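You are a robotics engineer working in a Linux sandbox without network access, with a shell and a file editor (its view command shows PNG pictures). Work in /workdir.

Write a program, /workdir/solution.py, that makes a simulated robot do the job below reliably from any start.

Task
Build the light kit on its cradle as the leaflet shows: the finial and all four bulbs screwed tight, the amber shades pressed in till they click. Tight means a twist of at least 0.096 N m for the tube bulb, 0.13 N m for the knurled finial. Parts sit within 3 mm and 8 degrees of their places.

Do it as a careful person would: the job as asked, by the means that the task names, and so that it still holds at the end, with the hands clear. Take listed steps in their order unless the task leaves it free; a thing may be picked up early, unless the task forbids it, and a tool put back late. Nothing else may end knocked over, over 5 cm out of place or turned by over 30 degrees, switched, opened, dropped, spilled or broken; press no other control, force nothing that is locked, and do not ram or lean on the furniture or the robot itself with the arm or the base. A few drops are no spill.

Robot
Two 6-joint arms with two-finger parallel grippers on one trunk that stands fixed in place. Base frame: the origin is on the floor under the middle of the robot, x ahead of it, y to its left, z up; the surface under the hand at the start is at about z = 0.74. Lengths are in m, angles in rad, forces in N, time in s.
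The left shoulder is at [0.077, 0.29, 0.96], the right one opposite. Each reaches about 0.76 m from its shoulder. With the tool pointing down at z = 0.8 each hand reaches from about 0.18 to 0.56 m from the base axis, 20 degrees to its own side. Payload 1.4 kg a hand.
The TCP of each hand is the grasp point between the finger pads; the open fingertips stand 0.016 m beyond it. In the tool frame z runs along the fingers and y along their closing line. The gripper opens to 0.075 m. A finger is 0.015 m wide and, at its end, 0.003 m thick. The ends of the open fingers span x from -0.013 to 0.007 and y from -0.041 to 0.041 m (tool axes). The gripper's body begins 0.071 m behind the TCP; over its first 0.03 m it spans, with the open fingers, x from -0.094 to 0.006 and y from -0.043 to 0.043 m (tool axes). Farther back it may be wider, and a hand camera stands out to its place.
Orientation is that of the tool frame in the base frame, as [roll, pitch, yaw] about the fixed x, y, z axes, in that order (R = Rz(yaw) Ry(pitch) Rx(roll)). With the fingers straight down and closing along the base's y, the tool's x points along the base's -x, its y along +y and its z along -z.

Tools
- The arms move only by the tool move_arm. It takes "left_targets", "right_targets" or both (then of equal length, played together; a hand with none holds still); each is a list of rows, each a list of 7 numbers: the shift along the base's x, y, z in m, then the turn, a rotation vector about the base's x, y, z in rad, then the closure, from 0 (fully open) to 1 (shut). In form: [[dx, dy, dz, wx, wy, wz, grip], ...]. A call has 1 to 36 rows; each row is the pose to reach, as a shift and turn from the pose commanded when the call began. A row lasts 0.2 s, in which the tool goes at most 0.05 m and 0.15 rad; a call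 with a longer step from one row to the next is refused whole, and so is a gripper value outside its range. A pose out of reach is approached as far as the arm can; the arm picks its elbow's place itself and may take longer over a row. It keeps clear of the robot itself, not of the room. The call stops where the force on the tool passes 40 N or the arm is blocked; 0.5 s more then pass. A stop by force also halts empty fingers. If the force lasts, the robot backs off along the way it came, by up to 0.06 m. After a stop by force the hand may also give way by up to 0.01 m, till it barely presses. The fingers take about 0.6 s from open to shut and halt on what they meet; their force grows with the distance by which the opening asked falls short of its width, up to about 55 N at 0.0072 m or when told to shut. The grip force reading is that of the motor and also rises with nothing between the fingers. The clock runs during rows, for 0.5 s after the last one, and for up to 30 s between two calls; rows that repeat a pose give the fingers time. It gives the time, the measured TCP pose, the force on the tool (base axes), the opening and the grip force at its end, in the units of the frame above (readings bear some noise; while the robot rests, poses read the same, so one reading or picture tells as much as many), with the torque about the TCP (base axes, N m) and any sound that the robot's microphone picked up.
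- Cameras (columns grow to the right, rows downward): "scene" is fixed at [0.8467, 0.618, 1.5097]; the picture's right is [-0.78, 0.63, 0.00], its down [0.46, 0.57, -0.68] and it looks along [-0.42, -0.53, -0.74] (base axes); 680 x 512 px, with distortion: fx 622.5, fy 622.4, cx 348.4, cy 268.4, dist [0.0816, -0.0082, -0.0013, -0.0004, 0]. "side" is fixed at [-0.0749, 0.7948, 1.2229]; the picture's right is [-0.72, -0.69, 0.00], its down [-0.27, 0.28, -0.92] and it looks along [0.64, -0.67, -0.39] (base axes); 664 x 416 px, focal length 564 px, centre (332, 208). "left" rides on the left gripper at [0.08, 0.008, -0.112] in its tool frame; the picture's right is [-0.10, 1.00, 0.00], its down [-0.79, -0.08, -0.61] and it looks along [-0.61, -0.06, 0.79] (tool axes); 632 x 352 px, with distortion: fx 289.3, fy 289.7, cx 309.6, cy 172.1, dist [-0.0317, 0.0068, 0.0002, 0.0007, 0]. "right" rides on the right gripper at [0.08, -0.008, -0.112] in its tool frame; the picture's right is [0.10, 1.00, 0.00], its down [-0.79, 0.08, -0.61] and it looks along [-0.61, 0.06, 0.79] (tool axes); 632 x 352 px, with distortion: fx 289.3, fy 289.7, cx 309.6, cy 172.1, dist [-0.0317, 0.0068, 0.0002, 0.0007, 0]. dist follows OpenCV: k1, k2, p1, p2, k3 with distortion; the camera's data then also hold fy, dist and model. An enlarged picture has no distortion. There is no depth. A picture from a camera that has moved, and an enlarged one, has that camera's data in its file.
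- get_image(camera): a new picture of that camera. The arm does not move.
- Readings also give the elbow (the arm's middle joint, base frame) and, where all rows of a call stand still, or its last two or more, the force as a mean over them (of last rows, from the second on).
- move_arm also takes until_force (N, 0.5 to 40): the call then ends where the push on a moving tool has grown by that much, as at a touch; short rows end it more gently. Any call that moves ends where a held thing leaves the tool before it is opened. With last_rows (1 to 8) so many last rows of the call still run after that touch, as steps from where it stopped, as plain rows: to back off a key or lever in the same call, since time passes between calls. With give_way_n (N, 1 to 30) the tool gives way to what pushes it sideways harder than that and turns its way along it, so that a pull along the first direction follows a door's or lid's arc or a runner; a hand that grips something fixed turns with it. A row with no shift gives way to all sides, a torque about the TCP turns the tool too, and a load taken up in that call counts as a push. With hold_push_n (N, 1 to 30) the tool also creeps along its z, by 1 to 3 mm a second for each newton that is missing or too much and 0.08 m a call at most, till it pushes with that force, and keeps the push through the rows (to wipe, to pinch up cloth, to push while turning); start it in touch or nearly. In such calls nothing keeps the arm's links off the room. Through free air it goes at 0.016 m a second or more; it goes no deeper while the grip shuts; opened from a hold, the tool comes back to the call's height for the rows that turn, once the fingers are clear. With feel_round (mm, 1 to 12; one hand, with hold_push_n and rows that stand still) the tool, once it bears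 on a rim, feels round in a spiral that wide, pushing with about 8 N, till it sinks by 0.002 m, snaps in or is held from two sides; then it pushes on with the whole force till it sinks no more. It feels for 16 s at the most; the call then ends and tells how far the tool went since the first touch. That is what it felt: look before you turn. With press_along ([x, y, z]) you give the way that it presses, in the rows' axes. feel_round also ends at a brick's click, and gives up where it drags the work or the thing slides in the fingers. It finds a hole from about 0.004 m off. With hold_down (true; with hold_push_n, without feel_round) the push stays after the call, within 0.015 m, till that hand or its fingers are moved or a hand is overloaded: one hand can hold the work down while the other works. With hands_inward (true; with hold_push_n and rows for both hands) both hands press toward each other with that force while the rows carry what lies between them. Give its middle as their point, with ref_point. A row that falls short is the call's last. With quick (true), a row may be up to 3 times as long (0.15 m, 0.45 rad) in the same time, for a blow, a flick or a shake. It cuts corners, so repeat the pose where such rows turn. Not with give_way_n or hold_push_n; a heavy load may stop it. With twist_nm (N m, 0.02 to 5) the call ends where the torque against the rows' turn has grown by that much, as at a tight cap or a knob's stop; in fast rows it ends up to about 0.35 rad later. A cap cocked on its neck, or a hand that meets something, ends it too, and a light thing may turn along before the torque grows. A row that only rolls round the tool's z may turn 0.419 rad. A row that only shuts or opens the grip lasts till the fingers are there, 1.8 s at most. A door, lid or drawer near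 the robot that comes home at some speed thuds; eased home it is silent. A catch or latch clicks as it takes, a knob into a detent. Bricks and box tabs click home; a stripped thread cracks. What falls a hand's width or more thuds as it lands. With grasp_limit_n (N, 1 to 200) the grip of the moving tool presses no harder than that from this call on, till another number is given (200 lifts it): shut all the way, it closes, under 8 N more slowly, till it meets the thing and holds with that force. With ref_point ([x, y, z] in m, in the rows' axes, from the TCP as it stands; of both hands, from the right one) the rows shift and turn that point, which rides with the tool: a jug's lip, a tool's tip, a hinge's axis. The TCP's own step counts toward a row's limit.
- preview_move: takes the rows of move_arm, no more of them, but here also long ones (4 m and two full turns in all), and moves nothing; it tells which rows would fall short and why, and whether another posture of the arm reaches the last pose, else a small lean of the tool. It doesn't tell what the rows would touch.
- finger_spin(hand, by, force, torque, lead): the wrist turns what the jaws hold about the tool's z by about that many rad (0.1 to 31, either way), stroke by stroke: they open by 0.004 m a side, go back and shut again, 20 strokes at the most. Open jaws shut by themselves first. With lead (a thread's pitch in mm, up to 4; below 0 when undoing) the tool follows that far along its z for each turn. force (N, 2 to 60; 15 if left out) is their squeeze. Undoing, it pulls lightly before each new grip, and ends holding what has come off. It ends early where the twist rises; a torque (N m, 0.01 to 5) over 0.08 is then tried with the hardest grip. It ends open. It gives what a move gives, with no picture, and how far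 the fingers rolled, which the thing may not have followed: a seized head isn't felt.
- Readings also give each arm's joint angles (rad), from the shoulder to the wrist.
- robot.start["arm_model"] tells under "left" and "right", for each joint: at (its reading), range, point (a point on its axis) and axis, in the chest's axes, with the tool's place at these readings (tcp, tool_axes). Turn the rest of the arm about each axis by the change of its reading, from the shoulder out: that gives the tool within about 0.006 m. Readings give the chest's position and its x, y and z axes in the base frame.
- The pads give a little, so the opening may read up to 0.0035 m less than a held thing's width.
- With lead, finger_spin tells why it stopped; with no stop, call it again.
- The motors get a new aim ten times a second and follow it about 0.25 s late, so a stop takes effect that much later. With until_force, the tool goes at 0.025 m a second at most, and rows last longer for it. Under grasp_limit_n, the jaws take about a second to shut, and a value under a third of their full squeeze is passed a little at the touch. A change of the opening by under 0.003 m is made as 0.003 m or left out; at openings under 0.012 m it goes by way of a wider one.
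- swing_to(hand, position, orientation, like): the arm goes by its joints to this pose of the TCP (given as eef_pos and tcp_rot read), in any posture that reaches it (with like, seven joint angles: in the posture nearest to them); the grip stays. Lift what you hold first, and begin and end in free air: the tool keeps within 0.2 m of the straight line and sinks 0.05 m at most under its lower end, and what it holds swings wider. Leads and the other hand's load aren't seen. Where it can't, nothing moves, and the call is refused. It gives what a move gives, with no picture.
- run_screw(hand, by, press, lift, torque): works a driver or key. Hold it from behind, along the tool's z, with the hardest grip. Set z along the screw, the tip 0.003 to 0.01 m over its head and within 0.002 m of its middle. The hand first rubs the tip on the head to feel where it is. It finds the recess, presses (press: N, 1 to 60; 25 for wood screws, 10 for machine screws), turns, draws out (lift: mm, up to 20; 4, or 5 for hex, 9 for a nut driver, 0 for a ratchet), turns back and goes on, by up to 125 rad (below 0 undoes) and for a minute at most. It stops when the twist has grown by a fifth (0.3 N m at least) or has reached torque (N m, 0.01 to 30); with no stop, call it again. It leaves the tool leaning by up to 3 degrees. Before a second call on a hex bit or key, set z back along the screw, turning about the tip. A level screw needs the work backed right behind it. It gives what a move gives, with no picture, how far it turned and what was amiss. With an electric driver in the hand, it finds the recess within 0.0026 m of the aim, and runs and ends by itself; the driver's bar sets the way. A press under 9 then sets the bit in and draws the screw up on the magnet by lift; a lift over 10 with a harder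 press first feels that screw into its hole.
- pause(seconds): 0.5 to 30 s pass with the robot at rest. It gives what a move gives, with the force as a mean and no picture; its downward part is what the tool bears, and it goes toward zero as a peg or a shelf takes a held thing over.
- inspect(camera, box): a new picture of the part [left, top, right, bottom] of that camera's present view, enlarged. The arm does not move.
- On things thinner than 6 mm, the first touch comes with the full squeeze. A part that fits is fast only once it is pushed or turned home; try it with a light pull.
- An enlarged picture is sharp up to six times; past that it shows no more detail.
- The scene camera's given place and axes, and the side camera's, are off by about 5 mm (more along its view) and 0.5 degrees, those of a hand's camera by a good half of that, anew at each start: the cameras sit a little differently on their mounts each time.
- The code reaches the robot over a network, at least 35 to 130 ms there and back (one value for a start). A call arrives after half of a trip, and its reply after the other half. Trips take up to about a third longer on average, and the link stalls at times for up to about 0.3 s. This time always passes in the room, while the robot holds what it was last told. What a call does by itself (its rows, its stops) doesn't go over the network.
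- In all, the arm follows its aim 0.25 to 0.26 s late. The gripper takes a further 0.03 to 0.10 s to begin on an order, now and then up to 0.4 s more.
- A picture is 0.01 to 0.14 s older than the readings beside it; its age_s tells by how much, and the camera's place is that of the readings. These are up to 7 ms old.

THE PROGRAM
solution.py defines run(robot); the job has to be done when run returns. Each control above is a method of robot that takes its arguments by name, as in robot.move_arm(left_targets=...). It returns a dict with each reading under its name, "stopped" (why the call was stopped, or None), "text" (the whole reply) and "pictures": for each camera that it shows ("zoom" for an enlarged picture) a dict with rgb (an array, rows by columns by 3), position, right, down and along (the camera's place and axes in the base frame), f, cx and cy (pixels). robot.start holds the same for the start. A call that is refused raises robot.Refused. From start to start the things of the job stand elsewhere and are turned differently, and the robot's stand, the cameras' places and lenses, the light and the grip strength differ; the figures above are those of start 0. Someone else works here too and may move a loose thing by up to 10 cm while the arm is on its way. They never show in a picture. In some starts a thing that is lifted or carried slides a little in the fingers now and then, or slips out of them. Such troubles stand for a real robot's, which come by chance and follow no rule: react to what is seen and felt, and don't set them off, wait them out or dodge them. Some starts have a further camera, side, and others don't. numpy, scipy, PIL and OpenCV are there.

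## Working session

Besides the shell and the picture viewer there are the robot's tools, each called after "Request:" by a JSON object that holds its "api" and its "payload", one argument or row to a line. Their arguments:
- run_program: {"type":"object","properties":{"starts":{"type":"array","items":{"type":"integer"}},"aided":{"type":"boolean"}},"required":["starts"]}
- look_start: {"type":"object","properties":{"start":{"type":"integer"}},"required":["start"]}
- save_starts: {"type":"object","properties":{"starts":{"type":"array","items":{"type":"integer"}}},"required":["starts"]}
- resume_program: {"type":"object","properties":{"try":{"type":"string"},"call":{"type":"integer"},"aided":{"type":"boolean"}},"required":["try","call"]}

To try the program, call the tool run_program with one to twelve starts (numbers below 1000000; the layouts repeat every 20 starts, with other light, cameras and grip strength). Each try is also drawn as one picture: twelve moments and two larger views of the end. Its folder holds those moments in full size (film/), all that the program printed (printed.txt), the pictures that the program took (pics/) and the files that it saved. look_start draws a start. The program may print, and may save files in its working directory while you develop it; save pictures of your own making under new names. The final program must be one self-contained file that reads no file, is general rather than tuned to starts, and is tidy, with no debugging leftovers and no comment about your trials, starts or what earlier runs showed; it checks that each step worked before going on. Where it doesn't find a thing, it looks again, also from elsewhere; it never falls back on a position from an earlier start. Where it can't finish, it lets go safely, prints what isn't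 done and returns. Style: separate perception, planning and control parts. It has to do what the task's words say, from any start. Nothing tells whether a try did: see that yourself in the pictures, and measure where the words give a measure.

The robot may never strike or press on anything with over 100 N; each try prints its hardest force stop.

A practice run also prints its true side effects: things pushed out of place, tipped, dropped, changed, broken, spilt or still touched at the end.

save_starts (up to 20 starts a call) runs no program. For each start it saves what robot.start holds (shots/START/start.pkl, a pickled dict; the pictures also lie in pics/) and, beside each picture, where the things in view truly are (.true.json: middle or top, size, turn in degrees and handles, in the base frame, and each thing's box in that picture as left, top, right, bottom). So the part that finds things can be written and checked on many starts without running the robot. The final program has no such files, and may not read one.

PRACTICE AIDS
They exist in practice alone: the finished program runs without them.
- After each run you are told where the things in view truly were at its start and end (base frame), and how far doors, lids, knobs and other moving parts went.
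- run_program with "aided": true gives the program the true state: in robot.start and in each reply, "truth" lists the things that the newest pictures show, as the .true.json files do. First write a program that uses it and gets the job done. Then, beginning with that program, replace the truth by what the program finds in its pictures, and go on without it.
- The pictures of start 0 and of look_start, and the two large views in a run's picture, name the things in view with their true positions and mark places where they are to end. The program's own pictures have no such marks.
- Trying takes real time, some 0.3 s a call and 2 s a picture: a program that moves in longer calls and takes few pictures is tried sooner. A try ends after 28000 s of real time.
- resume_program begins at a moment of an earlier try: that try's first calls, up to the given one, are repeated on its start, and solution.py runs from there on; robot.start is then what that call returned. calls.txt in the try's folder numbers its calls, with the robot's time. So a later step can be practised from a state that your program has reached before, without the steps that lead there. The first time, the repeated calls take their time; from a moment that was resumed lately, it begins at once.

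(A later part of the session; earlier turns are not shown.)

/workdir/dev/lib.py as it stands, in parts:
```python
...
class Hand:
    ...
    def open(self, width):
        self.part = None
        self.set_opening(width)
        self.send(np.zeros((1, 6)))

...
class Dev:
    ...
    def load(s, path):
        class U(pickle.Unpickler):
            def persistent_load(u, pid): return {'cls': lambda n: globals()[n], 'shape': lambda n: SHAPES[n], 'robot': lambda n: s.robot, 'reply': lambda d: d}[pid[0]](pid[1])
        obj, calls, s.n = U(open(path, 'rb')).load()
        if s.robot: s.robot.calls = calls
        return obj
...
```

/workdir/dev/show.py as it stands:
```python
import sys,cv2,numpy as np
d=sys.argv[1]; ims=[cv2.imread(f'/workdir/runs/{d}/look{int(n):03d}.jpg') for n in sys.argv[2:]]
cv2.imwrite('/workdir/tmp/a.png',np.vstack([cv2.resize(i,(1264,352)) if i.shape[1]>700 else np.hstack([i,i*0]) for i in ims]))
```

Request:
{"api": "run_program", "payload": {
  "starts": [12,14,15,16]
}}

```text
start 12: the program ran to its end; ended at 221 s after 226 calls; force stops 0; side effects: none; picture: runs/020_start12/film.png
truly, at the start (base frame, m): shade cup middle [0.593, -0.02, 0.755], turned -90.0 degrees; socket sleeve middle [0.413, 0.47, 0.766], turned -90.0 degrees; shade cup middle [0.593, -0.11, 0.755], turned -90.0 degrees; socket sleeve middle [0.413, 0.412, 0.766], turned -90.0 degrees; shade cup middle [0.503, -0.02, 0.755], turned -90.0 degrees; socket sleeve middle [0.413, 0.354, 0.766], turned -90.0 degrees; shade cup middle [0.503, -0.11, 0.755], turned -90.0 degrees; socket sleeve middle [0.413, 0.296, 0.766], turned -90.0 degrees; center cap middle [0.383, 0.16, 0.756], turned -90.0 degrees; finial neck middle [0.383,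 0.228, 0.76], turned -90.0 degrees; tube bulb middle [0.413, 0.035, 0.79], turned 90.0 degrees; amber shade middle [0.593, 0.43, 0.799], turned 90.0 degrees; tube bulb middle [0.413, -0.028, 0.79], turned 90.0 degrees; amber shade middle [0.593, 0.335, 0.799], turned 90.0 degrees; tube bulb middle [0.413, -0.091, 0.79], turned 90.0 degrees; amber shade middle [0.498, 0.43, 0.799], turned 90.0 degrees
truly, at the end (base frame, m): shade cup middle [0.611, -0.022, 0.755], turned -88.0 degrees; socket sleeve middle [0.416, 0.463, 0.766], turned -88.0 degrees; shade cup middle [0.613, -0.111, 0.755], turned -88.0 degrees; socket sleeve middle [0.418, 0.405, 0.766], turned -88.0 degrees; shade cup middle [0.521, -0.024, 0.755], turned -88.0 degrees; socket sleeve middle [0.419, 0.347, 0.766], turned -88.0 degrees; shade cup middle [0.523, -0.114, 0.755], turned -88.0 degrees; socket sleeve middle [0.421, 0.289, 0.766], turned -88.0 degrees; center cap middle [0.538, 0.156, 0.808], turned -83.0 degrees; finial neck middle [0.537, 0.156, 0.826], turned -98.0 degrees; tube bulb middle [0.429, 0.028, 0.79], turned 92.0 degrees; amber shade middle [0.597, 0.428, 0.799], turned 92.0 degrees; tube bulb middle [0.431, -0.035, 0.79], turned 92.0 degrees; amber shade middle [0.6, 0.333, 0.799], turned 92.0 degrees; tube bulb middle [0.433, -0.098, 0.79], turned 92.0 degrees; amber shade middle [0.502, 0.425, 0.799], turned 92.0 degrees
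226 calls 221 s; 2 done; Setback: the neck isn't where it was Setback: the left hand doesn't get to its place Setback: the left hand doesn't get to its place Setback: the left hand doesn't get to its place Setback: the left hand doesn't get to its place Setback: the finial isn't where it was Setback: no finial is within reach Setback: no finial is within reach Not done: finial, far right cup, far left cup, near right cup, near left cup, far right sleeve, far

start 14: the program ran to its end; ended at 171 s after 125 calls; force stops 0; side effects: none; picture: runs/020_start14/film.png
truly, at the start (base frame, m): shade cup middle [0.593, -0.02, 0.755], turned -90.0 degrees; socket sleeve middle [0.413, 0.47, 0.766], turned -90.0 degrees; shade cup middle [0.593, -0.11, 0.755], turned -90.0 degrees; socket sleeve middle [0.413, 0.412, 0.766], turned -90.0 degrees; shade cup middle [0.503, -0.02, 0.755], turned -90.0 degrees; socket sleeve middle [0.413, 0.354, 0.766], turned -90.0 degrees; shade cup middle [0.503, -0.11, 0.755], turned -90.0 degrees; socket sleeve middle [0.413, 0.296, 0.766], turned -90.0 degrees; center cap middle [0.383, 0.16, 0.756], turned -90.0 degrees; finial neck middle [0.383, 0.228, 0.76], turned -90.0 degrees; tube bulb middle [0.413, 0.035, 0.79], turned 90.0 degrees; amber shade middle [0.593, 0.43, 0.799], turned 90.0 degrees; tube bulb middle [0.413, -0.028, 0.79], turned 90.0 degrees; amber shade middle [0.593, 0.335, 0.799], turned 90.0 degrees; tube bulb middle [0.413, -0.091, 0.79], turned 90.0 degrees; amber shade middle [0.498, 0.43, 0.799], turned 90.0 degrees
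truly, at the end (base frame, m): shade cup middle [0.593, -0.02, 0.755], turned -90.0 degrees; socket sleeve middle [0.413, 0.47, 0.766], turned -90.0 degrees; shade cup middle [0.593, -0.11, 0.755], turned -90.0 degrees; socket sleeve middle [0.413, 0.412, 0.766], turned -90.0 degrees; shade cup middle [0.503, -0.02, 0.755], turned -90.0 degrees; socket sleeve middle [0.413, 0.354, 0.766], turned -90.0 degrees; shade cup middle [0.503, -0.11, 0.755], turned -90.0 degrees; socket sleeve middle [0.413, 0.296, 0.766], turned -90.0 degrees; center cap middle [0.524, 0.16, 0.808], turned -71.0 degrees; finial neck middle [0.383, 0.228, 0.76], turned -90.0 degrees; tube bulb middle [0.413, 0.035, 0.79], turned 90.0 degrees; amber shade middle [0.593, 0.43, 0.799], turned 90.0 degrees; tube bulb middle [0.413, -0.028, 0.79], turned 90.0 degrees; amber shade middle [0.593, 0.335, 0.799], turned 90.0 degrees; tube bulb middle [0.413, -0.091, 0.79], turned 90.0 degrees; amber shade middle [0.498, 0.43, 0.799], turned 90.0 degrees
125 calls 171 s; 1 done; Setback: the cap isn't where it was Setback: no neck is within reach Setback: no neck is within reach Setback: no neck is within reach Setback: no neck is within reach Setback: no neck is within reach Setback: no neck is within reach Setback: no neck is within reach Not done: neck, finial, far right cup, far left cup, near right cup, near left cup, far right sleeve

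start 15: the program ran to its end; ended at 247 s after 215 calls; force stops 0; side effects: none; picture: runs/020_start15/film.png
truly, at the start (base frame, m): shade cup middle [0.593, -0.02, 0.755], turned -90.0 degrees; socket sleeve middle [0.413, 0.47, 0.766], turned -90.0 degrees; shade cup middle [0.593, -0.11, 0.755], turned -90.0 degrees; socket sleeve middle [0.413, 0.412, 0.766], turned -90.0 degrees; shade cup middle [0.503, -0.02, 0.755], turned -90.0 degrees; socket sleeve middle [0.413, 0.354, 0.766], turned -90.0 degrees; shade cup middle [0.503, -0.11, 0.755], turned -90.0 degrees; socket sleeve middle [0.413, 0.296, 0.766], turned -90.0 degrees; center cap middle [0.383, 0.16, 0.756], turned -90.0 degrees; finial neck middle [0.383, 0.228, 0.76], turned -90.0 degrees; tube bulb middle [0.413, 0.035, 0.79], turned 90.0 degrees; amber shade middle [0.593, 0.43, 0.799], turned 90.0 degrees; tube bulb middle [0.413, -0.028, 0.79], turned 90.0 degrees; amber shade middle [0.593, 0.335, 0.799], turned 90.0 degrees; tube bulb middle [0.413, -0.091, 0.79], turned 90.0 degrees; amber shade middle [0.498, 0.43, 0.799], turned 90.0 degrees
truly, at the end (base frame, m): shade cup middle [0.593, -0.02, 0.755], turned -90.0 degrees; socket sleeve middle [0.413, 0.47, 0.766], turned -90.0 degrees; shade cup middle [0.593, -0.11, 0.755], turned -90.0 degrees; socket sleeve middle [0.413, 0.412, 0.766], turned -90.0 degrees; shade cup middle [0.503, -0.02, 0.755], turned -90.0 degrees; socket sleeve middle [0.413, 0.354, 0.766], turned -90.0 degrees; shade cup middle [0.503, -0.11, 0.755], turned -90.0 degrees; socket sleeve middle [0.413, 0.296, 0.766], turned -90.0 degrees; center cap middle [0.523, 0.159, 0.808], turned -81.0 degrees; finial neck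 middle [0.524, 0.16, 0.826], turned -100.0 degrees; tube bulb middle [0.413, 0.034, 0.79], turned 91.0 degrees; amber shade middle [0.593, 0.43, 0.799], turned 90.0 degrees; tube bulb middle [0.413, -0.028, 0.79], turned 90.0 degrees; amber shade middle [0.593, 0.335, 0.799], turned 90.0 degrees; tube bulb middle [0.413, -0.091, 0.79], turned 90.0 degrees; amber shade middle [0.498, 0.43, 0.799], turned 90.0 degrees
215 calls 247 s; 2 done; Setback: the neck isn't where it was Setback: the finial slid in the fingers Setback: the finial isn't where it was Setback: no finial is within reach Setback: no finial is within reach Setback: no finial is within reach Setback: no finial is within reach Setback: no finial is within reach Not done: finial, far right cup, far left cup, near right cup, near left cup, far right sleeve, far

start 16: the program ran to its end; ended at 206 s after 168 calls; force stops 0; side effects: none; picture: runs/020_start16/film.png
truly, at the start (base frame, m): shade cup middle [0.593, -0.02, 0.755], turned -90.0 degrees; socket sleeve middle [0.413, 0.47, 0.766], turned -90.0 degrees; shade cup middle [0.593, -0.11, 0.755], turned -90.0 degrees; socket sleeve middle [0.413, 0.412, 0.766], turned -90.0 degrees; shade cup middle [0.503, -0.02, 0.755], turned -90.0 degrees; socket sleeve middle [0.413, 0.354, 0.766], turned -90.0 degrees; shade cup middle [0.503, -0.11, 0.755], turned -90.0 degrees; socket sleeve middle [0.413, 0.296, 0.766], turned -90.0 degrees; center cap middle [0.383, 0.16, 0.756], turned -90.0 degrees; finial neck middle [0.383, 0.228, 0.76], turned -90.0 degrees; tube bulb middle [0.413, 0.035, 0.79], turned 90.0 degrees; amber shade middle [0.593, 0.43, 0.799], turned 90.0 degrees; tube bulb middle [0.413, -0.028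, 0.79], turned 90.0 degrees; amber shade middle [0.593, 0.335, 0.799], turned 90.0 degrees; tube bulb middle [0.413, -0.091, 0.79], turned 90.0 degrees; amber shade middle [0.498, 0.43, 0.799], turned 90.0 degrees
truly, at the end (base frame, m): shade cup middle [0.593, -0.02, 0.755], turned -90.0 degrees; socket sleeve middle [0.413, 0.47, 0.766], turned -90.0 degrees; shade cup middle [0.593, -0.11, 0.755], turned -90.0 degrees; socket sleeve middle [0.413, 0.412, 0.766], turned -90.0 degrees; shade cup middle [0.503, -0.02, 0.755], turned -90.0 degrees; socket sleeve middle [0.413, 0.354, 0.766], turned -90.0 degrees; shade cup middle [0.503, -0.11, 0.755], turned -90.0 degrees; socket sleeve middle [0.413, 0.296, 0.766], turned -90.0 degrees; center cap middle [0.522, 0.161, 0.808], turned -86.0 degrees; finial neck middle [0.523, 0.16, 0.826], turned -85.0 degrees; tube bulb middle [0.413, 0.035, 0.79], turned 90.0 degrees; amber shade middle [0.593, 0.43, 0.799], turned 90.0 degrees; tube bulb middle [0.413, -0.028, 0.79], turned 90.0 degrees; amber shade middle [0.593, 0.335, 0.799], turned 90.0 degrees; tube bulb middle [0.413, -0.091, 0.79], turned 90.0 degrees; amber shade middle [0.498, 0.43, 0.799], turned 90.0 degrees
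168 calls 206 s; 2 done; Setback: the finial isn't where it was Setback: no finial is within reach Setback: no finial is within reach Setback: no finial is within reach Setback: no finial is within reach Setback: no finial is within reach Setback: no finial is within reach Not done: finial, far right cup, far left cup, near right cup, near left cup, far right sleeve, far
```

```bash
cd /workdir/runs && head -c 6500 020_start12/log.txt
```

```text
[3 5s] kit 0.3751270160571381 0.19263687716431965 [0.55 0.15 0.75] [ 0.   0.  -1.5]
[24 19s] mount [ 4.47  1.   -2.02 -2.37 -2.26  1.15]
[27 21s] confirm cap 0.58 0.59 [-140.25    0.25    0.  ]
[28 21s] confirm sleeve 0.50 0.65 [-110.25  136.25    0.  ]
[29 21s] confirm sleeve 0.49 0.72 [-110.25  194.25    0.  ]
[30 21s] confirm finial 0.46 0.42 [-139.75  -68.25    0.  ]
[31 21s] confirm shade 0.40 0.40 [-25.75 175.25   0.  ]
[32 21s] confirm cup 0.38 0.51 [  69.75 -179.75    0.  ]
[33 21s] confirm shade 0.36 0.34 [-25.75 269.75   0.  ]
[34 21s] confirm bulb 0.31 0.46 [-127.25  235.75    0.  ]
[35 21s] confirm neck 0.29 0.24 [-243.25  -11.25   -9.  ]
[36 21s] confirm shade 0.29 0.33 [ 68.25 174.75   0.  ]
[37 21s] confirm bulb 0.22 0.27 [-107.75 -256.75    0.  ]
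[38 21s] confirm bulb 0.21 0.16 [-191.75  -41.75    0.  ]
[39 21s] confirm shade 0.20 0.31 [ 68.25 269.75   0.  ]
[40 21s] confirm bulb 0.19 0.16 [-191.25 -104.75    0.  ]
[41 21s] confirm bulb 0.19 0.36 [-107.75 -192.75    0.  ]
[42 21s] confirm bulb 0.19 0.14 [-191.75 -226.25    0.  ]
[43 21s] confirm bulb 0.19 0.14 [-191.25 -161.25    0.  ]
[44 21s] confirm bulb 0.18 0.28 [-108.25 -320.25    0.  ]
[45 21s] confirm cup 0.17 0.10 [209.75 214.25  -9.  ]
[46 21s] confirm sleeve 0.14 0.06 [-189.75 -309.25    0.  ]
[49 36s] look 8 left 805 pts 0.79 bulb0.11
[50 36s] confirm sleeve 0.55 0.76 [-109.75  309.75    0.  ]
[51 36s] confirm sleeve 0.25 0.16 [-194.75    4.75    0.  ]
[52 36s] confirm sleeve 0.19 0.15 [-196.75  -12.75   -9.  ]
[53 36s] confirm cup 0.19 0.17 [ -19.75 -180.25    0.  ]
[54 36s] confirm sleeve 0.16 0.28 [ -83.75 -168.25    0.  ]
[55 36s] confirm cup 0.15 0.06 [ 235.25 -136.75   -9.  ]
[56 36s] confirm cup 0.12 0.08 [196.75 295.25  -9.  ]
[57 36s] confirm cup 0.12 0.12 [-262.75  409.75   -9.  ]
[58 36s] look 9 left 847 pts 0.80 bulb0.15
[60 44s] look 10 left 474 pts 0.77 sleeve0.05
[61 44s] confirm cup 0.43 0.51 [ -20.25 -180.25    0.  ]
[62 44s] confirm cup 0.37 0.33 [ -20.25 -270.25    0.  ]
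[63 44s] confirm cup 0.35 0.53 [  70.25 -270.25    0.  ]
[64 44s] look 11 left 668 pts 0.78 sleeve0.06
[64 44s] missing []
[64 44s] PLAN cap left [-140.   -0.] c0.10 0.005 [  15.  -25.  -20. -130.   90.]
[66 49s] JUMP cap 0.51>0.31 [-3.  0.  0.  0.  0.  0.]
[67 49s] seen cap [-140.3   -0.1    0.3] tilt [ 0.1 -0.1] sup 0.94
[71 52s] seen cap [-140.3   -0.1    0.2] tilt [ 0.1 -0.1] sup 0.91
[78 58s] held cap [-142.8    1.2   34.8] tilt [ 0.9 -0.5] sup 0.93
[81 61s] look 15 left 1210 pts 0.83 sleeve0.02
[84 62s] look 16 left 1199 pts 0.84 sleeve0.01
[87 65s] over cap [  0.1   0.6 102.6] tilt [ 0.1 -0.1] sup 0.91
[89 69s] down cap [ 1.   0.8 51.7] tilt [-0.2  0.1] sup 0.91
[93 71s] look 17 left 1205 pts 0.84 sleeve0.00
[93 71s] released cap [ 0.6  0.3 52.6] tilt [ 0.1 -0.2] sup 0.72
Done: cap
[93 71s] checkpoint 
[93 71s] PLAN neck left [-244.  -12.] c0.10 0.013000000000000001 [  15.  -35.  -20. -130.   90.]
[96 75s] look 18 left 476 pts 0.49 neck0.07
Setback: the neck isn't where it was
[100 80s] look 19 left 550 pts 0.69 sleeve0.03
[101 80s] confirm neck 0.45 0.52 [-140.25   67.75    0.  ]
[102 80s] look 20 left 572 pts 0.69 sleeve0.02
[102 80s] missing []
[102 80s] PLAN neck left [-140.   68.] c0.18 0.013000000000000001 [  20.  -10.  -20. -125.   90.]
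[105 84s] look 21 left 926 pts 0.77 sleeve0.07 cup0.01
[105 84s] seen neck [-140.    67.9    0. ] tilt [0. 0.] sup 1.00
[108 86s] look 22 left 743 pts 0.79 sleeve0.11 cup0.00
[108 86s] seen neck [-139.9   67.9    0. ] tilt [-0.  0.] sup 1.00
[113 91s] look 23 left 908 pts 0.73 sleeve0.04 cup0.00
[113 91s] held neck [-142.9   69.3   36.5] tilt [ 0.5 -0.1] sup 0.93
[116 94s] look 24 left 1052 pts 0.87 sleeve0.00
[119 95s] look 25 left 1023 pts 0.84 sleeve0.03
[123 99s] over neck [ -0.7  -0.4 102.5] tilt [ 0.  -0.1] sup 0.96
[124 100s] l 5 rows [ -3.36   1.29 114.61] F [ 0.4 -1.4 -0.6] T [0.   0.02 0.01] w 17.0 g 15 {'until_force': 4} stopped in row 3 (left hand): the force on the tool changed by as much as was asked; the commanded pose now lies on the row's line, as far along as th
[125 102s] l 4 rows [ -4.32   0.7  111.96] F [-0.3  0.5 -1.5] T [0.02 0.   0.  ] w 17.0 g 15 {'until_force': 4} stopped in row 2 (left hand): the force on the tool changed by as much as was asked; the commanded pose now lies on the row's line, as far along as th
[127 104s] down neck [ 0.9 -0.1 66.1] tilt [-0.2 -0. ] sup 0.96
[131 106s] look 26 left 1158 pts 0.86 sleeve0.01
[131 106s] released neck [ 0.6 -0.2 66.3] tilt [-0.2  0.1] sup 0.97
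Done: neck
[131 106s] checkpoint 
[131 106s] PLAN finial left [-140.  -69.] c0.57 0.009000000000000001 [  15.   -5.  -20. -130.   90.]
[134 110s] look 27 left 969 pts 0.74 sleeve0.04
[134 110s] seen finial [-140.2  -68.3    0.1] tilt [-0.  0.] sup 0.70
[138 112s] look 28 left 688 pts 0.64 sleeve0.03
[138 112s] seen finial [-140.1  -68.2    0.2] tilt [-0.   0.1] sup 0.41
[142 116s] JUMP finial 0.10>0.03 [   5.71   -0.45   -4.74  -21.03 -243.43   -2.06]
[143 116s] look 29 left 751 pts 0.64 sleeve0.04
[143 116s] held finial [-137.6  -67.    27.9] tilt [-14.6   3.5] sup 0.27
[153 126s] over finial [ -0.7   0.2 102.1] tilt [ 0.3 -0.1] sup 0.35
[155 128s] down finial [-0.4  0.1 93.1] tilt [ 0.3 -0.1] sup 0.35
[162 138s] released finial [ 0.2 -0.  95.9] tilt [0.4 0.3] sup 0.83
[162 138s] PLAN finial left [ 0. -0.] c0.49 0.009000000000000001 [  15.  -20.  -20. -130.   90.]
[166 147s] look 33 left 925 pts 0.73 bulb0.05
[166 147s] seen finial [ 0.3 -0.1 95.7] tilt [0.5 0. ] sup 0.84
[167 149s] l 4 rows [ 26.25  -6.19 172.03] F [-0.7  1.4 -1.3] T [-0.1  -0.19  0.01] w 35.4 g 0  left hand out of reach, approached as far as the arm can: row 2 (row 2: joint 4 at its end (1 is at the shoulder); short by 0.008 m and 0.052 rad)
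[168 150s] l 3 rows [ 14.22  -2.96 164.62] F [0.2 0.7 0.2] T [-0.04 -0.16  0.  ] w 35.4 g 0  left hand out of reach, approached as far as the arm can: row 2 (row 2: joint 4 at its end (1 is at the shoulder); short by 0.011 m and 0.052 rad)
[168 150s] unsettled [-13.93   0.24   3.8   21.21  51.84  -7.29] [-40.34   3.71  -3.38  60.09 150.23 -13.86]
Setback: the left hand doesn't get to its place
[171 153s] l 5 rows [ 59.74 -11.5  205.2 ] F [-1.5  0.8 -1.3] T [-0.08 -0.2   0.  ] w 35.4 g 0  left hand out of reach, approached as far as the arm can: row 5 (row 5: joint 4 at its end (1 is at the shoulder); short by 0.005 m and 0.0 rad)
[171 153s] PLAN finial left [ 0. -0.] c0.49 0.009000000000000001 [  15.  -20.  -20. -130.   90.]
[172 154s] l 4 rows [ 37.0
```

```bash
cd /workdir/runs && tail -c +6500 020_start12/log.txt | cut -c1-260 | head -32; cd ..; python3 dev/show.py 020_start12 28 29 30
```

```text
06  -5.95 192.1 ] F [ 2.3 -0.7  1. ] T [-0.05 -0.21  0.  ] w 35.4 g 0  left hand out of reach, approached as far as the arm can: row 2 (row 2: joint 4 at its end (1 is at the shoulder); short by 0.009 m and 0.052 rad)
[174 154s] look 34 left 952 pts 0.60 sleeve0.23 bulb0.05
[174 154s] seen finial [ 0.3 -0.1 95.7] tilt [ 0.6 -0.1] sup 0.77
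[175 156s] l 5 rows [ 18.9   -3.79 179.16] F [ 2.8 -2.1 -0.3] T [-0.04 -0.13 -0.01] w 35.4 g 0  left hand out of reach, approached as far as the arm can: row 3 (row 3: joint 4 at its end (1 is at the shoulder); short by 0.01 m and 0.052 rad)
[176 157s] l 3 rows [  9.21  -2.05 173.46] F [ 2.7 -1.4 -0.8] T [-0.04 -0.13  0.03] w 35.4 g 0  left hand out of reach, approached as far as the arm can: row 2 (row 2: joint 4 at its end (1 is at the shoulder); short by 0.008 m and 0.035 rad)
[176 157s] unsettled [-8.9  -0.72 -5.1  24.43 54.74 -4.72] [-28.14   0.14 -18.87  61.03 144.87  -9.19]
Setback: the left hand doesn't get to its place
[179 160s] l 5 rows [ 40.7  -5.  225.9] F [-1.9  0.1 -1.4] T [-0.04 -0.23  0.  ] w 35.4 g 0  left hand out of reach, approached as far as the arm can: row 4 (row 4: joint 4 at its end (1 is at the shoulder); short by 0.006 m and 0.0 rad)
[179 160s] PLAN finial left [ 0. -0.] c0.49 0.009000000000000001 [  15.  -20.  -20. -130.   90.]
[180 162s] l 4 rows [ 16.76   0.91 188.96] F [ 1.5 -0.2  0.2] T [-0.04 -0.16 -0.02] w 35.4 g 0  left hand out of reach, approached as far as the arm can: row 3 (row 3: joint 4 at its end (1 is at the shoulder); short by 0.021 m and 0.087 rad)
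[182 162s] look 35 left 942 pts 0.77 bulb0.02
[182 162s] seen finial [ 0.3 -0.2 95.9] tilt [ 0.5 -0.2] sup 0.87
[183 163s] l 3 rows [  7.77  -0.53 177.94] F [1.9 0.5 0.3] T [-0.05 -0.18  0.01] w 35.4 g 0  left hand out of reach, approached as far as the arm can: row 2 (row 2: joint 4 at its end (1 is at the shoulder); short by 0.008 m and 0.035 rad)
[184 164s] l 2 rows [  0.71  -1.22 170.94] F [-1.1 -0.6 -1. ] T [-0.02 -0.13 -0.03] w 35.4 g 0  left hand out of reach, approached as far as the arm can: row 2 (row 2: joint 4 at its end (1 is at the shoulder); short by 0.004 m and 0.035 rad)
[188 167s] l 1 rows [ -2.92  -1.41 166.26] F [ 0.5  0.  -0.8] T [-0.05 -0.1  -0.01] w 35.4 g 0  left hand out of reach, approached as far as the arm can: row 1 (row 1: joint 4 at its end (1 is at the shoulder); short by 0.004 m and 0.017 rad)
[188 167s] unsettled [ 3.2  -1.37  2.31 10.28 14.35 -0.19] [ -4.17  -9.23 -15.4   99.23 182.5   -5.49]
[191 169s] seen finial [ 0.2 -0.  95.9] tilt [ 0.3 -0.3] sup 0.96
[193 172s] unsettled [ 21.49 -11.47  -8.78 -40.25 -73.73  14.69] [  44.36  -24.23  -16.45  -86.81 -164.21   20.06]
Setback: the left hand doesn't get to its place
[196 176s] PLAN finial left [ 0. -0.] c0.49 0.009000000000000001 [  15.  -20.  -20. -130.   90.]
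[197 176s] l 1 rows [  4.01  -2.02 161.93] F [-2.4  0.3 -1.7] T [-0.03 -0.12  0.01] w 35.4 g 0  left hand out of reach, approached as far as the arm can: row 1 (row 1: joint 4 at its end (1 is at the shoulder); short by 0.006 m and 0.017 rad)
[199 176s] seen finial [ 0.2 -0.  96.1] tilt [ 0.3 -0.4] sup 0.89
[200 178s] l 1 rows [  2.91  -2.91 160.27] F [-1.8  0.2 -1.4] T [-0.04 -0.13  0.01] w 35.4 g 0  left hand out of reach, approached as far as the arm can: row 1 (row 1: joint 4 at its end (1 is at the shoulder); short by 0.006 m and 0.035 rad)
[201 179s] l 1 rows [  3.41  -3.14 160.67] F [ 0.6 -0.1 -0.9] T [-0.04 -0.16 -0.01] w 35.4 g 0  left hand out of reach, approached as far as the arm can: row 1 (row 1: joint 4 at its end (1 is at the shoulder); short by 0.007 m and 0.017 rad)
[202 179s] l 1 rows [  0.21  -2.28 161.28] F [-2.3  0.3  0. ] T [-0.03 -0.2   0.02] w 35.4 g 0  left hand out of reach, approached as far as the arm can: row 1 (row 1: joint 4 at its end (1 is at the shoulder); short by 0.007 m and 0.017 rad)
[203 180s] l 1 rows [ -0.05  -3.   161.7 ] F [-1.1 -0.5 -1.1] T [-0.01 -0.16  0.02] w 35.4 g 0  left hand out of reach, approached as far as the arm can: row 1 (row 1: joint 4 at its end (1 is at the shoulder); short by 0.007 m and 0.017 rad)
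[203 180s] unsettled [ 0.24  0.35  7.09  7.59 15.51  4.08] [-5.79  0.51 29.46  9.5  77.52 26.79]
[206 182s] seen finial [ 0.1  0.  96.1] tilt [ 0.1 -0.5] sup 0.94
[208 185s] unsettled [ 24.76  -7.67  -8.69 -28.79 -92.18  15.34] [  50.74  -16.9   -14.87  -60.84 -193.26   25.65]
Setback: the left hand doesn't get to its place
[211 189s] PLAN finial left [0. 0.] c0.49 0.009000000000000001 [  15.  -20.  -20. -130.   90.]
[212 190s] l 2 rows [  0.95  -2.45 158.16] F [-0.3  0.6 -0.7] T [-0.03 -0.18 -0.02] w 35.4 g 0  left hand out of reach, approached as far as the arm can: row 1 (row 1: joint 4 at its end (1 is at the shoulder); short by 0.012 m and 0.0 rad)
```

View /workdir/tmp/a.png

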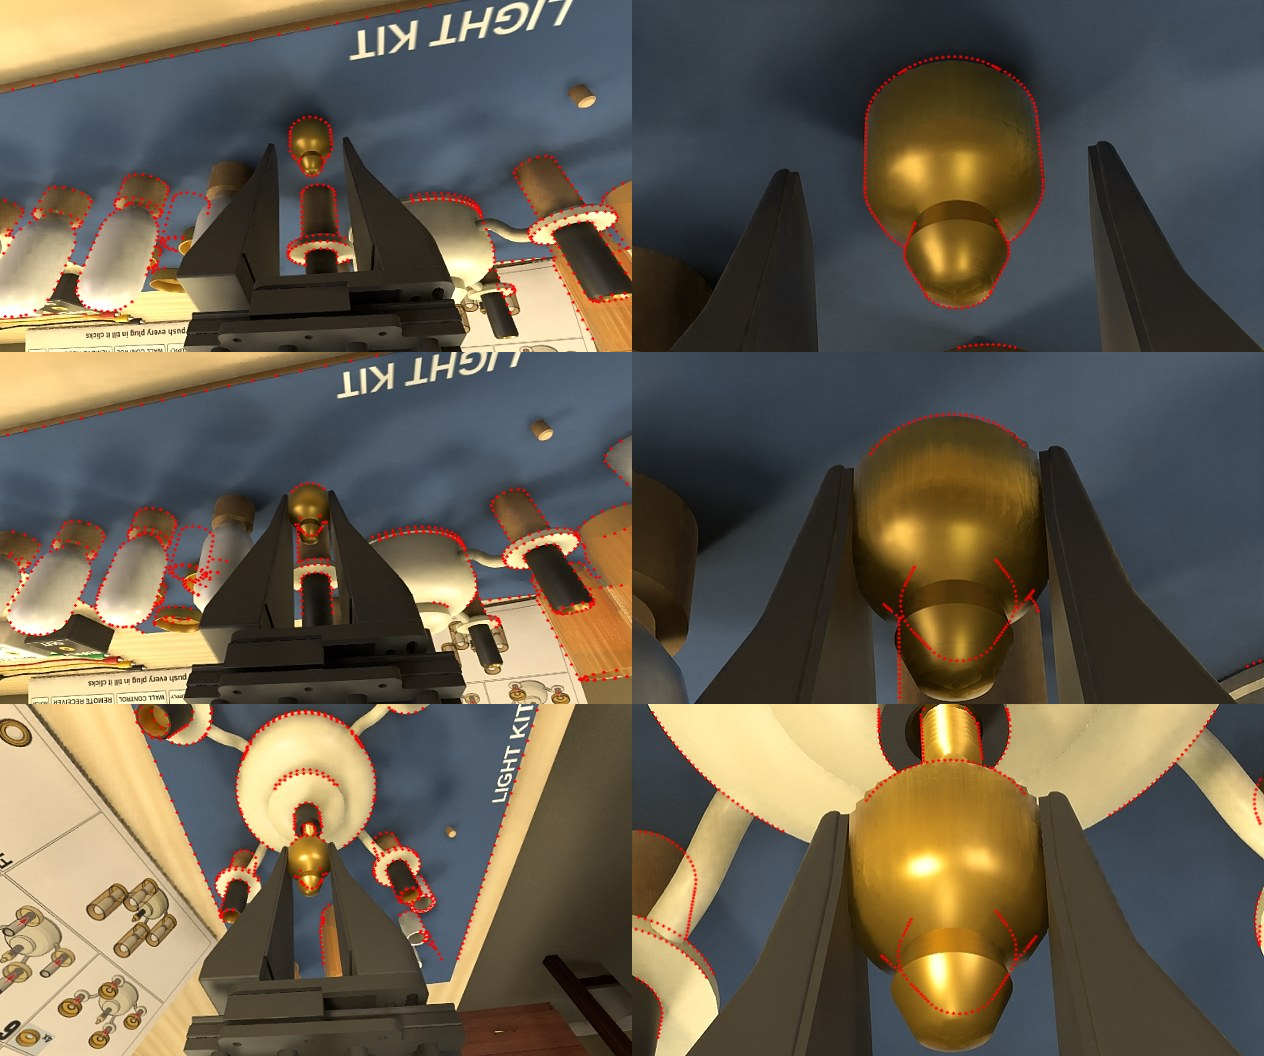

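```bash
cd /workdir/runs/020_start12 && ls | head -5; ls | tail -8; sed -n 183,196p calls.txt | cut -c1-420; python3 -c "
import pickle
s=pickle.load(open('/workdir/shots/12/start.pkl','rb')); print(s['arm_model']['left']['range'])"; cd /workdir; python3 dev/show.py 020_start12 35 36 37
```

```text
calls.txt
ck0093.pkl
ck0131.pkl
film
film.png
look038.jpg
look039.jpg
look040.jpg
look041.jpg
looks.pkl
pics
printed.txt
solution.py
183 163.2 s move_arm
184 164.2 s move_arm
185 164.9 s move_arm
186 165.7 s move_arm
187 166.4 s move_arm
188 167.2 s move_arm
189 168.8 s move_arm
190 168.8 s get_image
191 168.9 s inspect
192 170.8 s move_arm
193 172.2 s move_arm
194 173.2 s move_arm
195 174.0 s move_arm
196 175.6 s move_arm
[[-2.58309, 3.01942], [-1.53589, 2.05949], [0.0, 0.0], [0.03491, 3.05433], [-1.53589, 1.53589], [0.03491, 3.10669], [-2.05949, 2.05949]]
```

View /workdir/tmp/a.png

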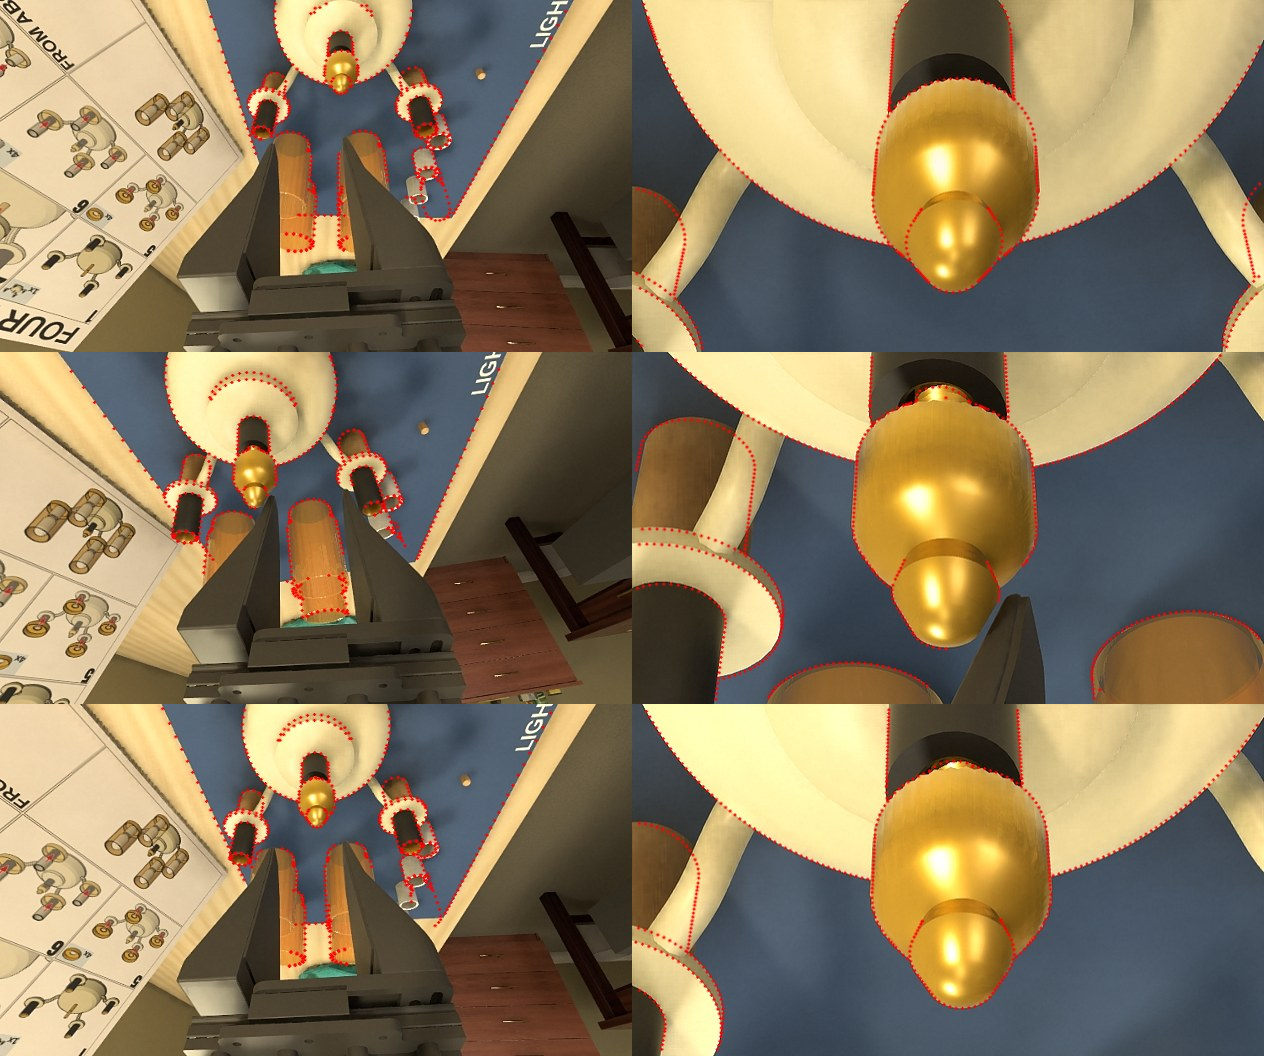

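```bash
cd /workdir/runs && for s in 14 15 16; do echo == $s; grep -v -e "look [0-9]" -e "confirm" 020_start$s/log.txt | cut -c1-150 | head -24; done
```

```text
== 14
[3 6s] kit 0.48402442998221185 0.5147420337695753 [0.52 0.16 0.75] [0.  0.  1.5]
[24 21s] mount [ 0.12  1.68  2.77 -2.3   0.15  1.15]
[73 54s] missing []
[73 54s] PLAN cap left [-140.   -0.] c0.18 0.005 [  20.  -25.  -15. -105.   75.]
[75 59s] JUMP cap -0.08>-0.11 [ 1. -8.  0.  0.  0.  0.]
Setback: the cap isn't where it was
[82 64s] missing []
[82 64s] PLAN cap left [-93. -36.] c0.42 0.005 [  30.  -35.  -15. -105.   70.]
[85 69s] seen cap [-93.8 -35.9   0. ] tilt [0. 0.] sup 0.88
[88 71s] seen cap [-93.9 -35.9   0. ] tilt [0.1 0. ] sup 0.85
[93 76s] held cap [-100.7  -33.4   32.9] tilt [ 2.1 -1.1] sup 0.82
[103 84s] over cap [  0.3   0.8 101.4] tilt [ 0.1 -0.1] sup 0.67
[104 86s] l 6 rows [ -8.09   2.66 110.48] F [ 0.2 -0.4 -0.2] T [0.01 0.   0.  ] w 55.0 g 17 {'until_force': 4} stopped in row 3 (left hand): the force
[105 89s] l 5 rows [-7.29  2.23 69.35] F [-0.9  0.3  1.6] T [ 0.02 -0.01 -0.03] w 55.0 g 18 {'until_force': 4} stopped in row 5 (left hand): the force
[105 89s] down cap [ 0.9 -0.1 52. ] tilt [0.1 0.1] sup 0.67
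[109 91s] released cap [ 0.4 -0.  52.2] tilt [ 0.2 -0. ] sup 0.64
Done: cap
[109 91s] checkpoint 
Setback: no neck is within reach
Setback: no neck is within reach
Setback: no neck is within reach
Setback: no neck is within reach
Setback: no neck is within reach
Setback: no neck is within reach
== 15
[3 5s] kit 0.4851886394708313 0.5035322070511332 [0.52 0.17 0.75] [0. 0. 3.]
[24 20s] mount [-0.54  0.82  0.97 -3.2  -2.14 -0.61]
[68 53s] missing []
[68 53s] PLAN cap left [-140.   -0.] c0.18 0.005 [  20.  -25.  -15. -105.   70.]
[71 59s] seen cap [-139.4   -0.3    0. ] tilt [-0. -0.] sup 0.87
[74 61s] seen cap [-139.6   -0.1    0.1] tilt [ 0. -0.] sup 0.79
[79 66s] held cap [-145.     2.8   34.1] tilt [ 1.2 -0.5] sup 0.83
[89 76s] over cap [ -0.2  -0.6 104.7] tilt [0.2 0. ] sup 0.73
[90 79s] l 6 rows [-3.95  1.41 70.19] F [-1.2 -0.2 -0.1] T [-0.03 -0.01  0.  ] w 55.0 g 16 {'until_force': 4} stopped in row 6 (left hand): the force 
[90 79s] down cap [ 0.8  0.1 52.5] tilt [-0.3 -0. ] sup 0.73
[94 81s] released cap [ 0.3 -0.5 52.2] tilt [ 0.1 -0.3] sup 0.68
Done: cap
[94 81s] checkpoint 
[94 81s] PLAN neck left [-244.  -30.] c0.18 0.013000000000000001 [  20.  -40.  -15. -105.   70.]
Setback: the neck isn't where it was
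[103 90s] missing []
[103 90s] PLAN neck left [-140.   68.] c0.19 0.013000000000000001 [  20.   -5.  -15. -105.   70.]
[106 95s] seen neck [-139.8   67.8   -0. ] tilt [0. 0.] sup 1.00
[109 97s] seen neck [-139.7   67.7   -0. ] tilt [ 0. -0.] sup 1.00
[114 102s] held neck [-141.6   68.3   34.7] tilt [ 0.7 -0.2] sup 1.00
[126 113s] unsettled [ 0.01  0.23 -0.42 -2.18  1.23 -1.26] [ -0.5    2.92   6.53  -1.57 -11.26   6.41]
[126 113s] over neck [  0.   -0.2 102.9] tilt [-0.1 -0.1] sup 1.00
[127 114s] l 5 rows [ -4.33   0.54 111.49] F [-1.3 -0.5  0.2] T [ 0.01 -0.03  0.  ] w 17.3 g 16 {'until_force': 4} stopped in row 3 (left hand): the f
[129 117s] down neck [ 1.2 -0.4 65.9] tilt [-0.3 -0. ] sup 1.00
== 16
[3 5s] kit 0.4659116832862897 0.31526288867993335 [0.51 0.17 0.75] [ 0.   0.  -1.5]
[24 21s] mount [-1.35  0.18  1.71  0.02  1.31 -4.65]
[63 50s] missing []
[63 50s] PLAN cap left [-140.   -0.] c0.22 0.005 [ 20. -20. -15. -80.  50.]
[66 56s] seen cap [-140.    -0.1   -0. ] tilt [ 0. -0.] sup 0.96
[71 60s] seen cap [-139.9   -0.2   -0. ] tilt [ 0. -0.] sup 0.79
[77 66s] held cap [-143.1    2.    33.7] tilt [ 1.  -0.4] sup 0.86
[84 72s] over cap [ -0.    0.6 102.6] tilt [-0.1  0.1] sup 0.71
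[85 76s] l 6 rows [-4.15  1.43 69.96] F [-1.2  0.   0.5] T [ 0.04  0.   -0.01] w 54.2 g 18 {'until_force': 4} stopped in row 6 (left hand): the force 
[85 76s] down cap [ 0.6  0.1 51.8] tilt [-0.1  0.2] sup 0.71
[89 78s] released cap [ 0.3  0.2 52.1] tilt [ 0.1 -0.1] sup 0.61
Done: cap
[89 78s] checkpoint 
[89 78s] PLAN neck left [-140.   68.] c0.30 0.013000000000000001 [ 25. -25. -15. -90.  55.]
[92 81s] seen neck [-139.9   67.8    0. ] tilt [-0.  0.] sup 0.96
[96 84s] seen neck [-139.8   67.8    0. ] tilt [-0.  0.] sup 1.00
[101 90s] held neck [-142.7   68.    35.5] tilt [ 0.6 -0. ] sup 1.00
[108 96s] over neck [  0.2  -0.2 105.5] tilt [ 0.3 -0.2] sup 1.00
[109 98s] l 5 rows [ -3.78   1.02 113.92] F [0.8 0.5 0.2] T [0.   0.04 0.01] w 17.1 g 15 {'until_force': 4} stopped in row 3 (left hand): the force on
[111 101s] down neck [ 0.5 -0.5 65.6] tilt [-0.1  0. ] sup 1.00
[115 103s] released neck [ 0.5 -0.6 66.2] tilt [-0.8  0.3] sup 0.98
Done: neck
[115 103s] checkpoint 
[115 103s] PLAN finial left [-140.  -68.] c0.88 0.009000000000000001 [ 25. -30. -15. -90.  55.]
```

```bash
cd /workdir/runs && for s in 15 16; do echo == $s; grep -A12 "PLAN finial" 020_start$s/log.txt | cut -c1-130 | head -12; done; cat > /workdir/dev/show.py <<'EOF'
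import sys,cv2,numpy as np
ims=[]; half=False
for a in sys.argv[1:]:
    if a=='-z': half=True
    elif 'start' in a: d=a
    else: ims.append(cv2.imread(f'/workdir/runs/{d}/look{int(a):03d}.jpg'))
if half:
    ims=[i[:,-632:] for i in ims]; ims+=[ims[0]*0]*(len(ims)%2); ims=[np.hstack(ims[k:k+2]) for k in range(0,len(ims),2)]
im=np.vstack([i if i.shape[1]>700 else np.hstack([i,i*0]) for i in ims])
cv2.imwrite('/workdir/tmp/a.png',cv2.resize(im,None,fx=.8,fy=.8,interpolation=cv2.INTER_AREA))
EOF
```

```text
== 15
[133 119s] PLAN finial left [-140.  -68.] c0.70 0.009000000000000001 [  20.  -20.  -15. -105.   75.]
[136 123s] seen finial [-140.3  -67.9    0.4] tilt [-0. -0.] sup 0.67
[140 126s] seen finial [-140.3  -67.8    0.4] tilt [0. 0.] sup 0.32
[144 130s] JUMP finial 0.00>-0.04 [ -7.2    2.69 -12.01  83.53 229.62   1.32]
[145 130s] look 31 left 688 pts 0.59 finial0.02
[145 130s] held finial [-151.8  -62.8   19.8] tilt [13.9 -5.4] sup 0.02
Setback: the finial slid in the fingers
[148 133s] look 32 left 1311 pts 0.53 finial0.00 cup0.00
[151 135s] JUMP finial -0.02>-0.07 [   6.95   -2.55    7.39 -106.56 -295.53   -1.65]
[152 135s] look 33 left 1126 pts 0.59 finial0.00 cup0.00
[154 139s] over finial [-139.9  -67.2   20. ] tilt [ 0.2 -0.1] sup 0.00
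[156 141s] down finial [-139.3  -67.8   -2.4] tilt [0. 0.] sup 0.00
== 16
[115 103s] PLAN finial left [-140.  -68.] c0.88 0.009000000000000001 [ 25. -30. -15. -90.  55.]
[118 107s] seen finial [-140.3  -68.     0.3] tilt [-0. -0.] sup 0.65
[121 109s] look 25 left 725 pts 0.67 bulb0.00
[121 109s] seen finial [-140.3  -67.8    0.4] tilt [0. 0.] sup 0.50
[127 114s] look 26 left 859 pts 0.76 bulb0.00
[127 114s] held finial [-141.6  -67.6   33.6] tilt [-0.5  0.3] sup 0.52
[137 125s] over finial [ -0.1  -0.2 101.6] tilt [-0.  -0.1] sup 0.66
[138 126s] l 2 rows [ -2.69  -4.53 114.07] F [ 0.3 -0.5  0.5] T [ 0.06  0.08 -0.01] w 20.6 g 52 {'until_force': 4} stopped in row 
[138 126s] down finial [ 0.2 -0.6 94.4] tilt [-0.3  0. ] sup 0.66
[144 135s] released finial [ 0.1 -0.3 95.5] tilt [0.4 0.5] sup 0.71
[144 135s] PLAN finial left [ 0. -0.] c0.92 0.009000000000000001 [ 25. -15. -15. -85.  50.]
[145 137s] l 24 rows [ -2.7    4.53 158.59] F [ 1.2 -0.8 -0.1] T [ 0.01 -0.01 -0.01] w 36.5 g 0  left hand out of reach, approache
```

```bash
cd /workdir; python3 dev/show.py -z 020_start15 30 31 020_start16 25 26; grep -A14 "24 rows" runs/020_start16/log.txt | cut -c1-200
```

```text
[145 137s] l 24 rows [ -2.7    4.53 158.59] F [ 1.2 -0.8 -0.1] T [ 0.01 -0.01 -0.01] w 36.5 g 0  left hand out of reach, approached as far as the arm can: row 2 (row 2: joint 4 at its end (1 is at the
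[146 137s] JUMP finial 0.13>0.05 [ 0.   0.  -5.5  0.   0.   0. ]
[147 137s] look 30 left 1049 pts 0.30 cup0.20 bulb0.09 cup0.19 cup0.12 cup0.04
Setback: the finial isn't where it was
[149 140s] l 5 rows [ -4.3    5.   170.92] F [ 2.5 -0.7 -0.1] T [ 0.    0.06 -0.03] w 36.5 g 0  left hand out of reach, approached as far as the arm can: row 2 (row 2: joint 4 at its end (1 is at the 
[152 143s] confirm finial 0.27 0.15 [206.75 201.75  -9.  ]
[153 143s] confirm finial 0.26 0.31 [218.25 148.25  -9.  ]
[154 143s] missing []
Setback: no finial is within reach
Setback: no finial is within reach
[158 165s] l 5 rows [-106.45   29.4   274.64] F [-2.1  0.7 -0.9] T [ 0.03  0.01 -0.01] w 36.5 g 0  left hand out of reach, approached as far as the arm can: row 3 (row 3: joint 4 at its end (1 is at t
Setback: no finial is within reach
[160 174s] l 5 rows [-106.31   29.76  273.78] F [-1.5 -0.4 -1. ] T [ 0.03 -0.03  0.01] w 36.5 g 0  left hand out of reach, approached as far as the arm can: row 1 (row 1: joint 4 at its end (1 is at t
Setback: no finial is within reach
[162 183s] l 5 rows [-107.49   30.29  275.62] F [ 0.2  0.  -1. ] T [-0.03 -0.04  0.01] w 36.5 g 0  left hand out of reach, approached as far as the arm can: row 2 (row 2: joint 4 at its end (1 is at t
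```

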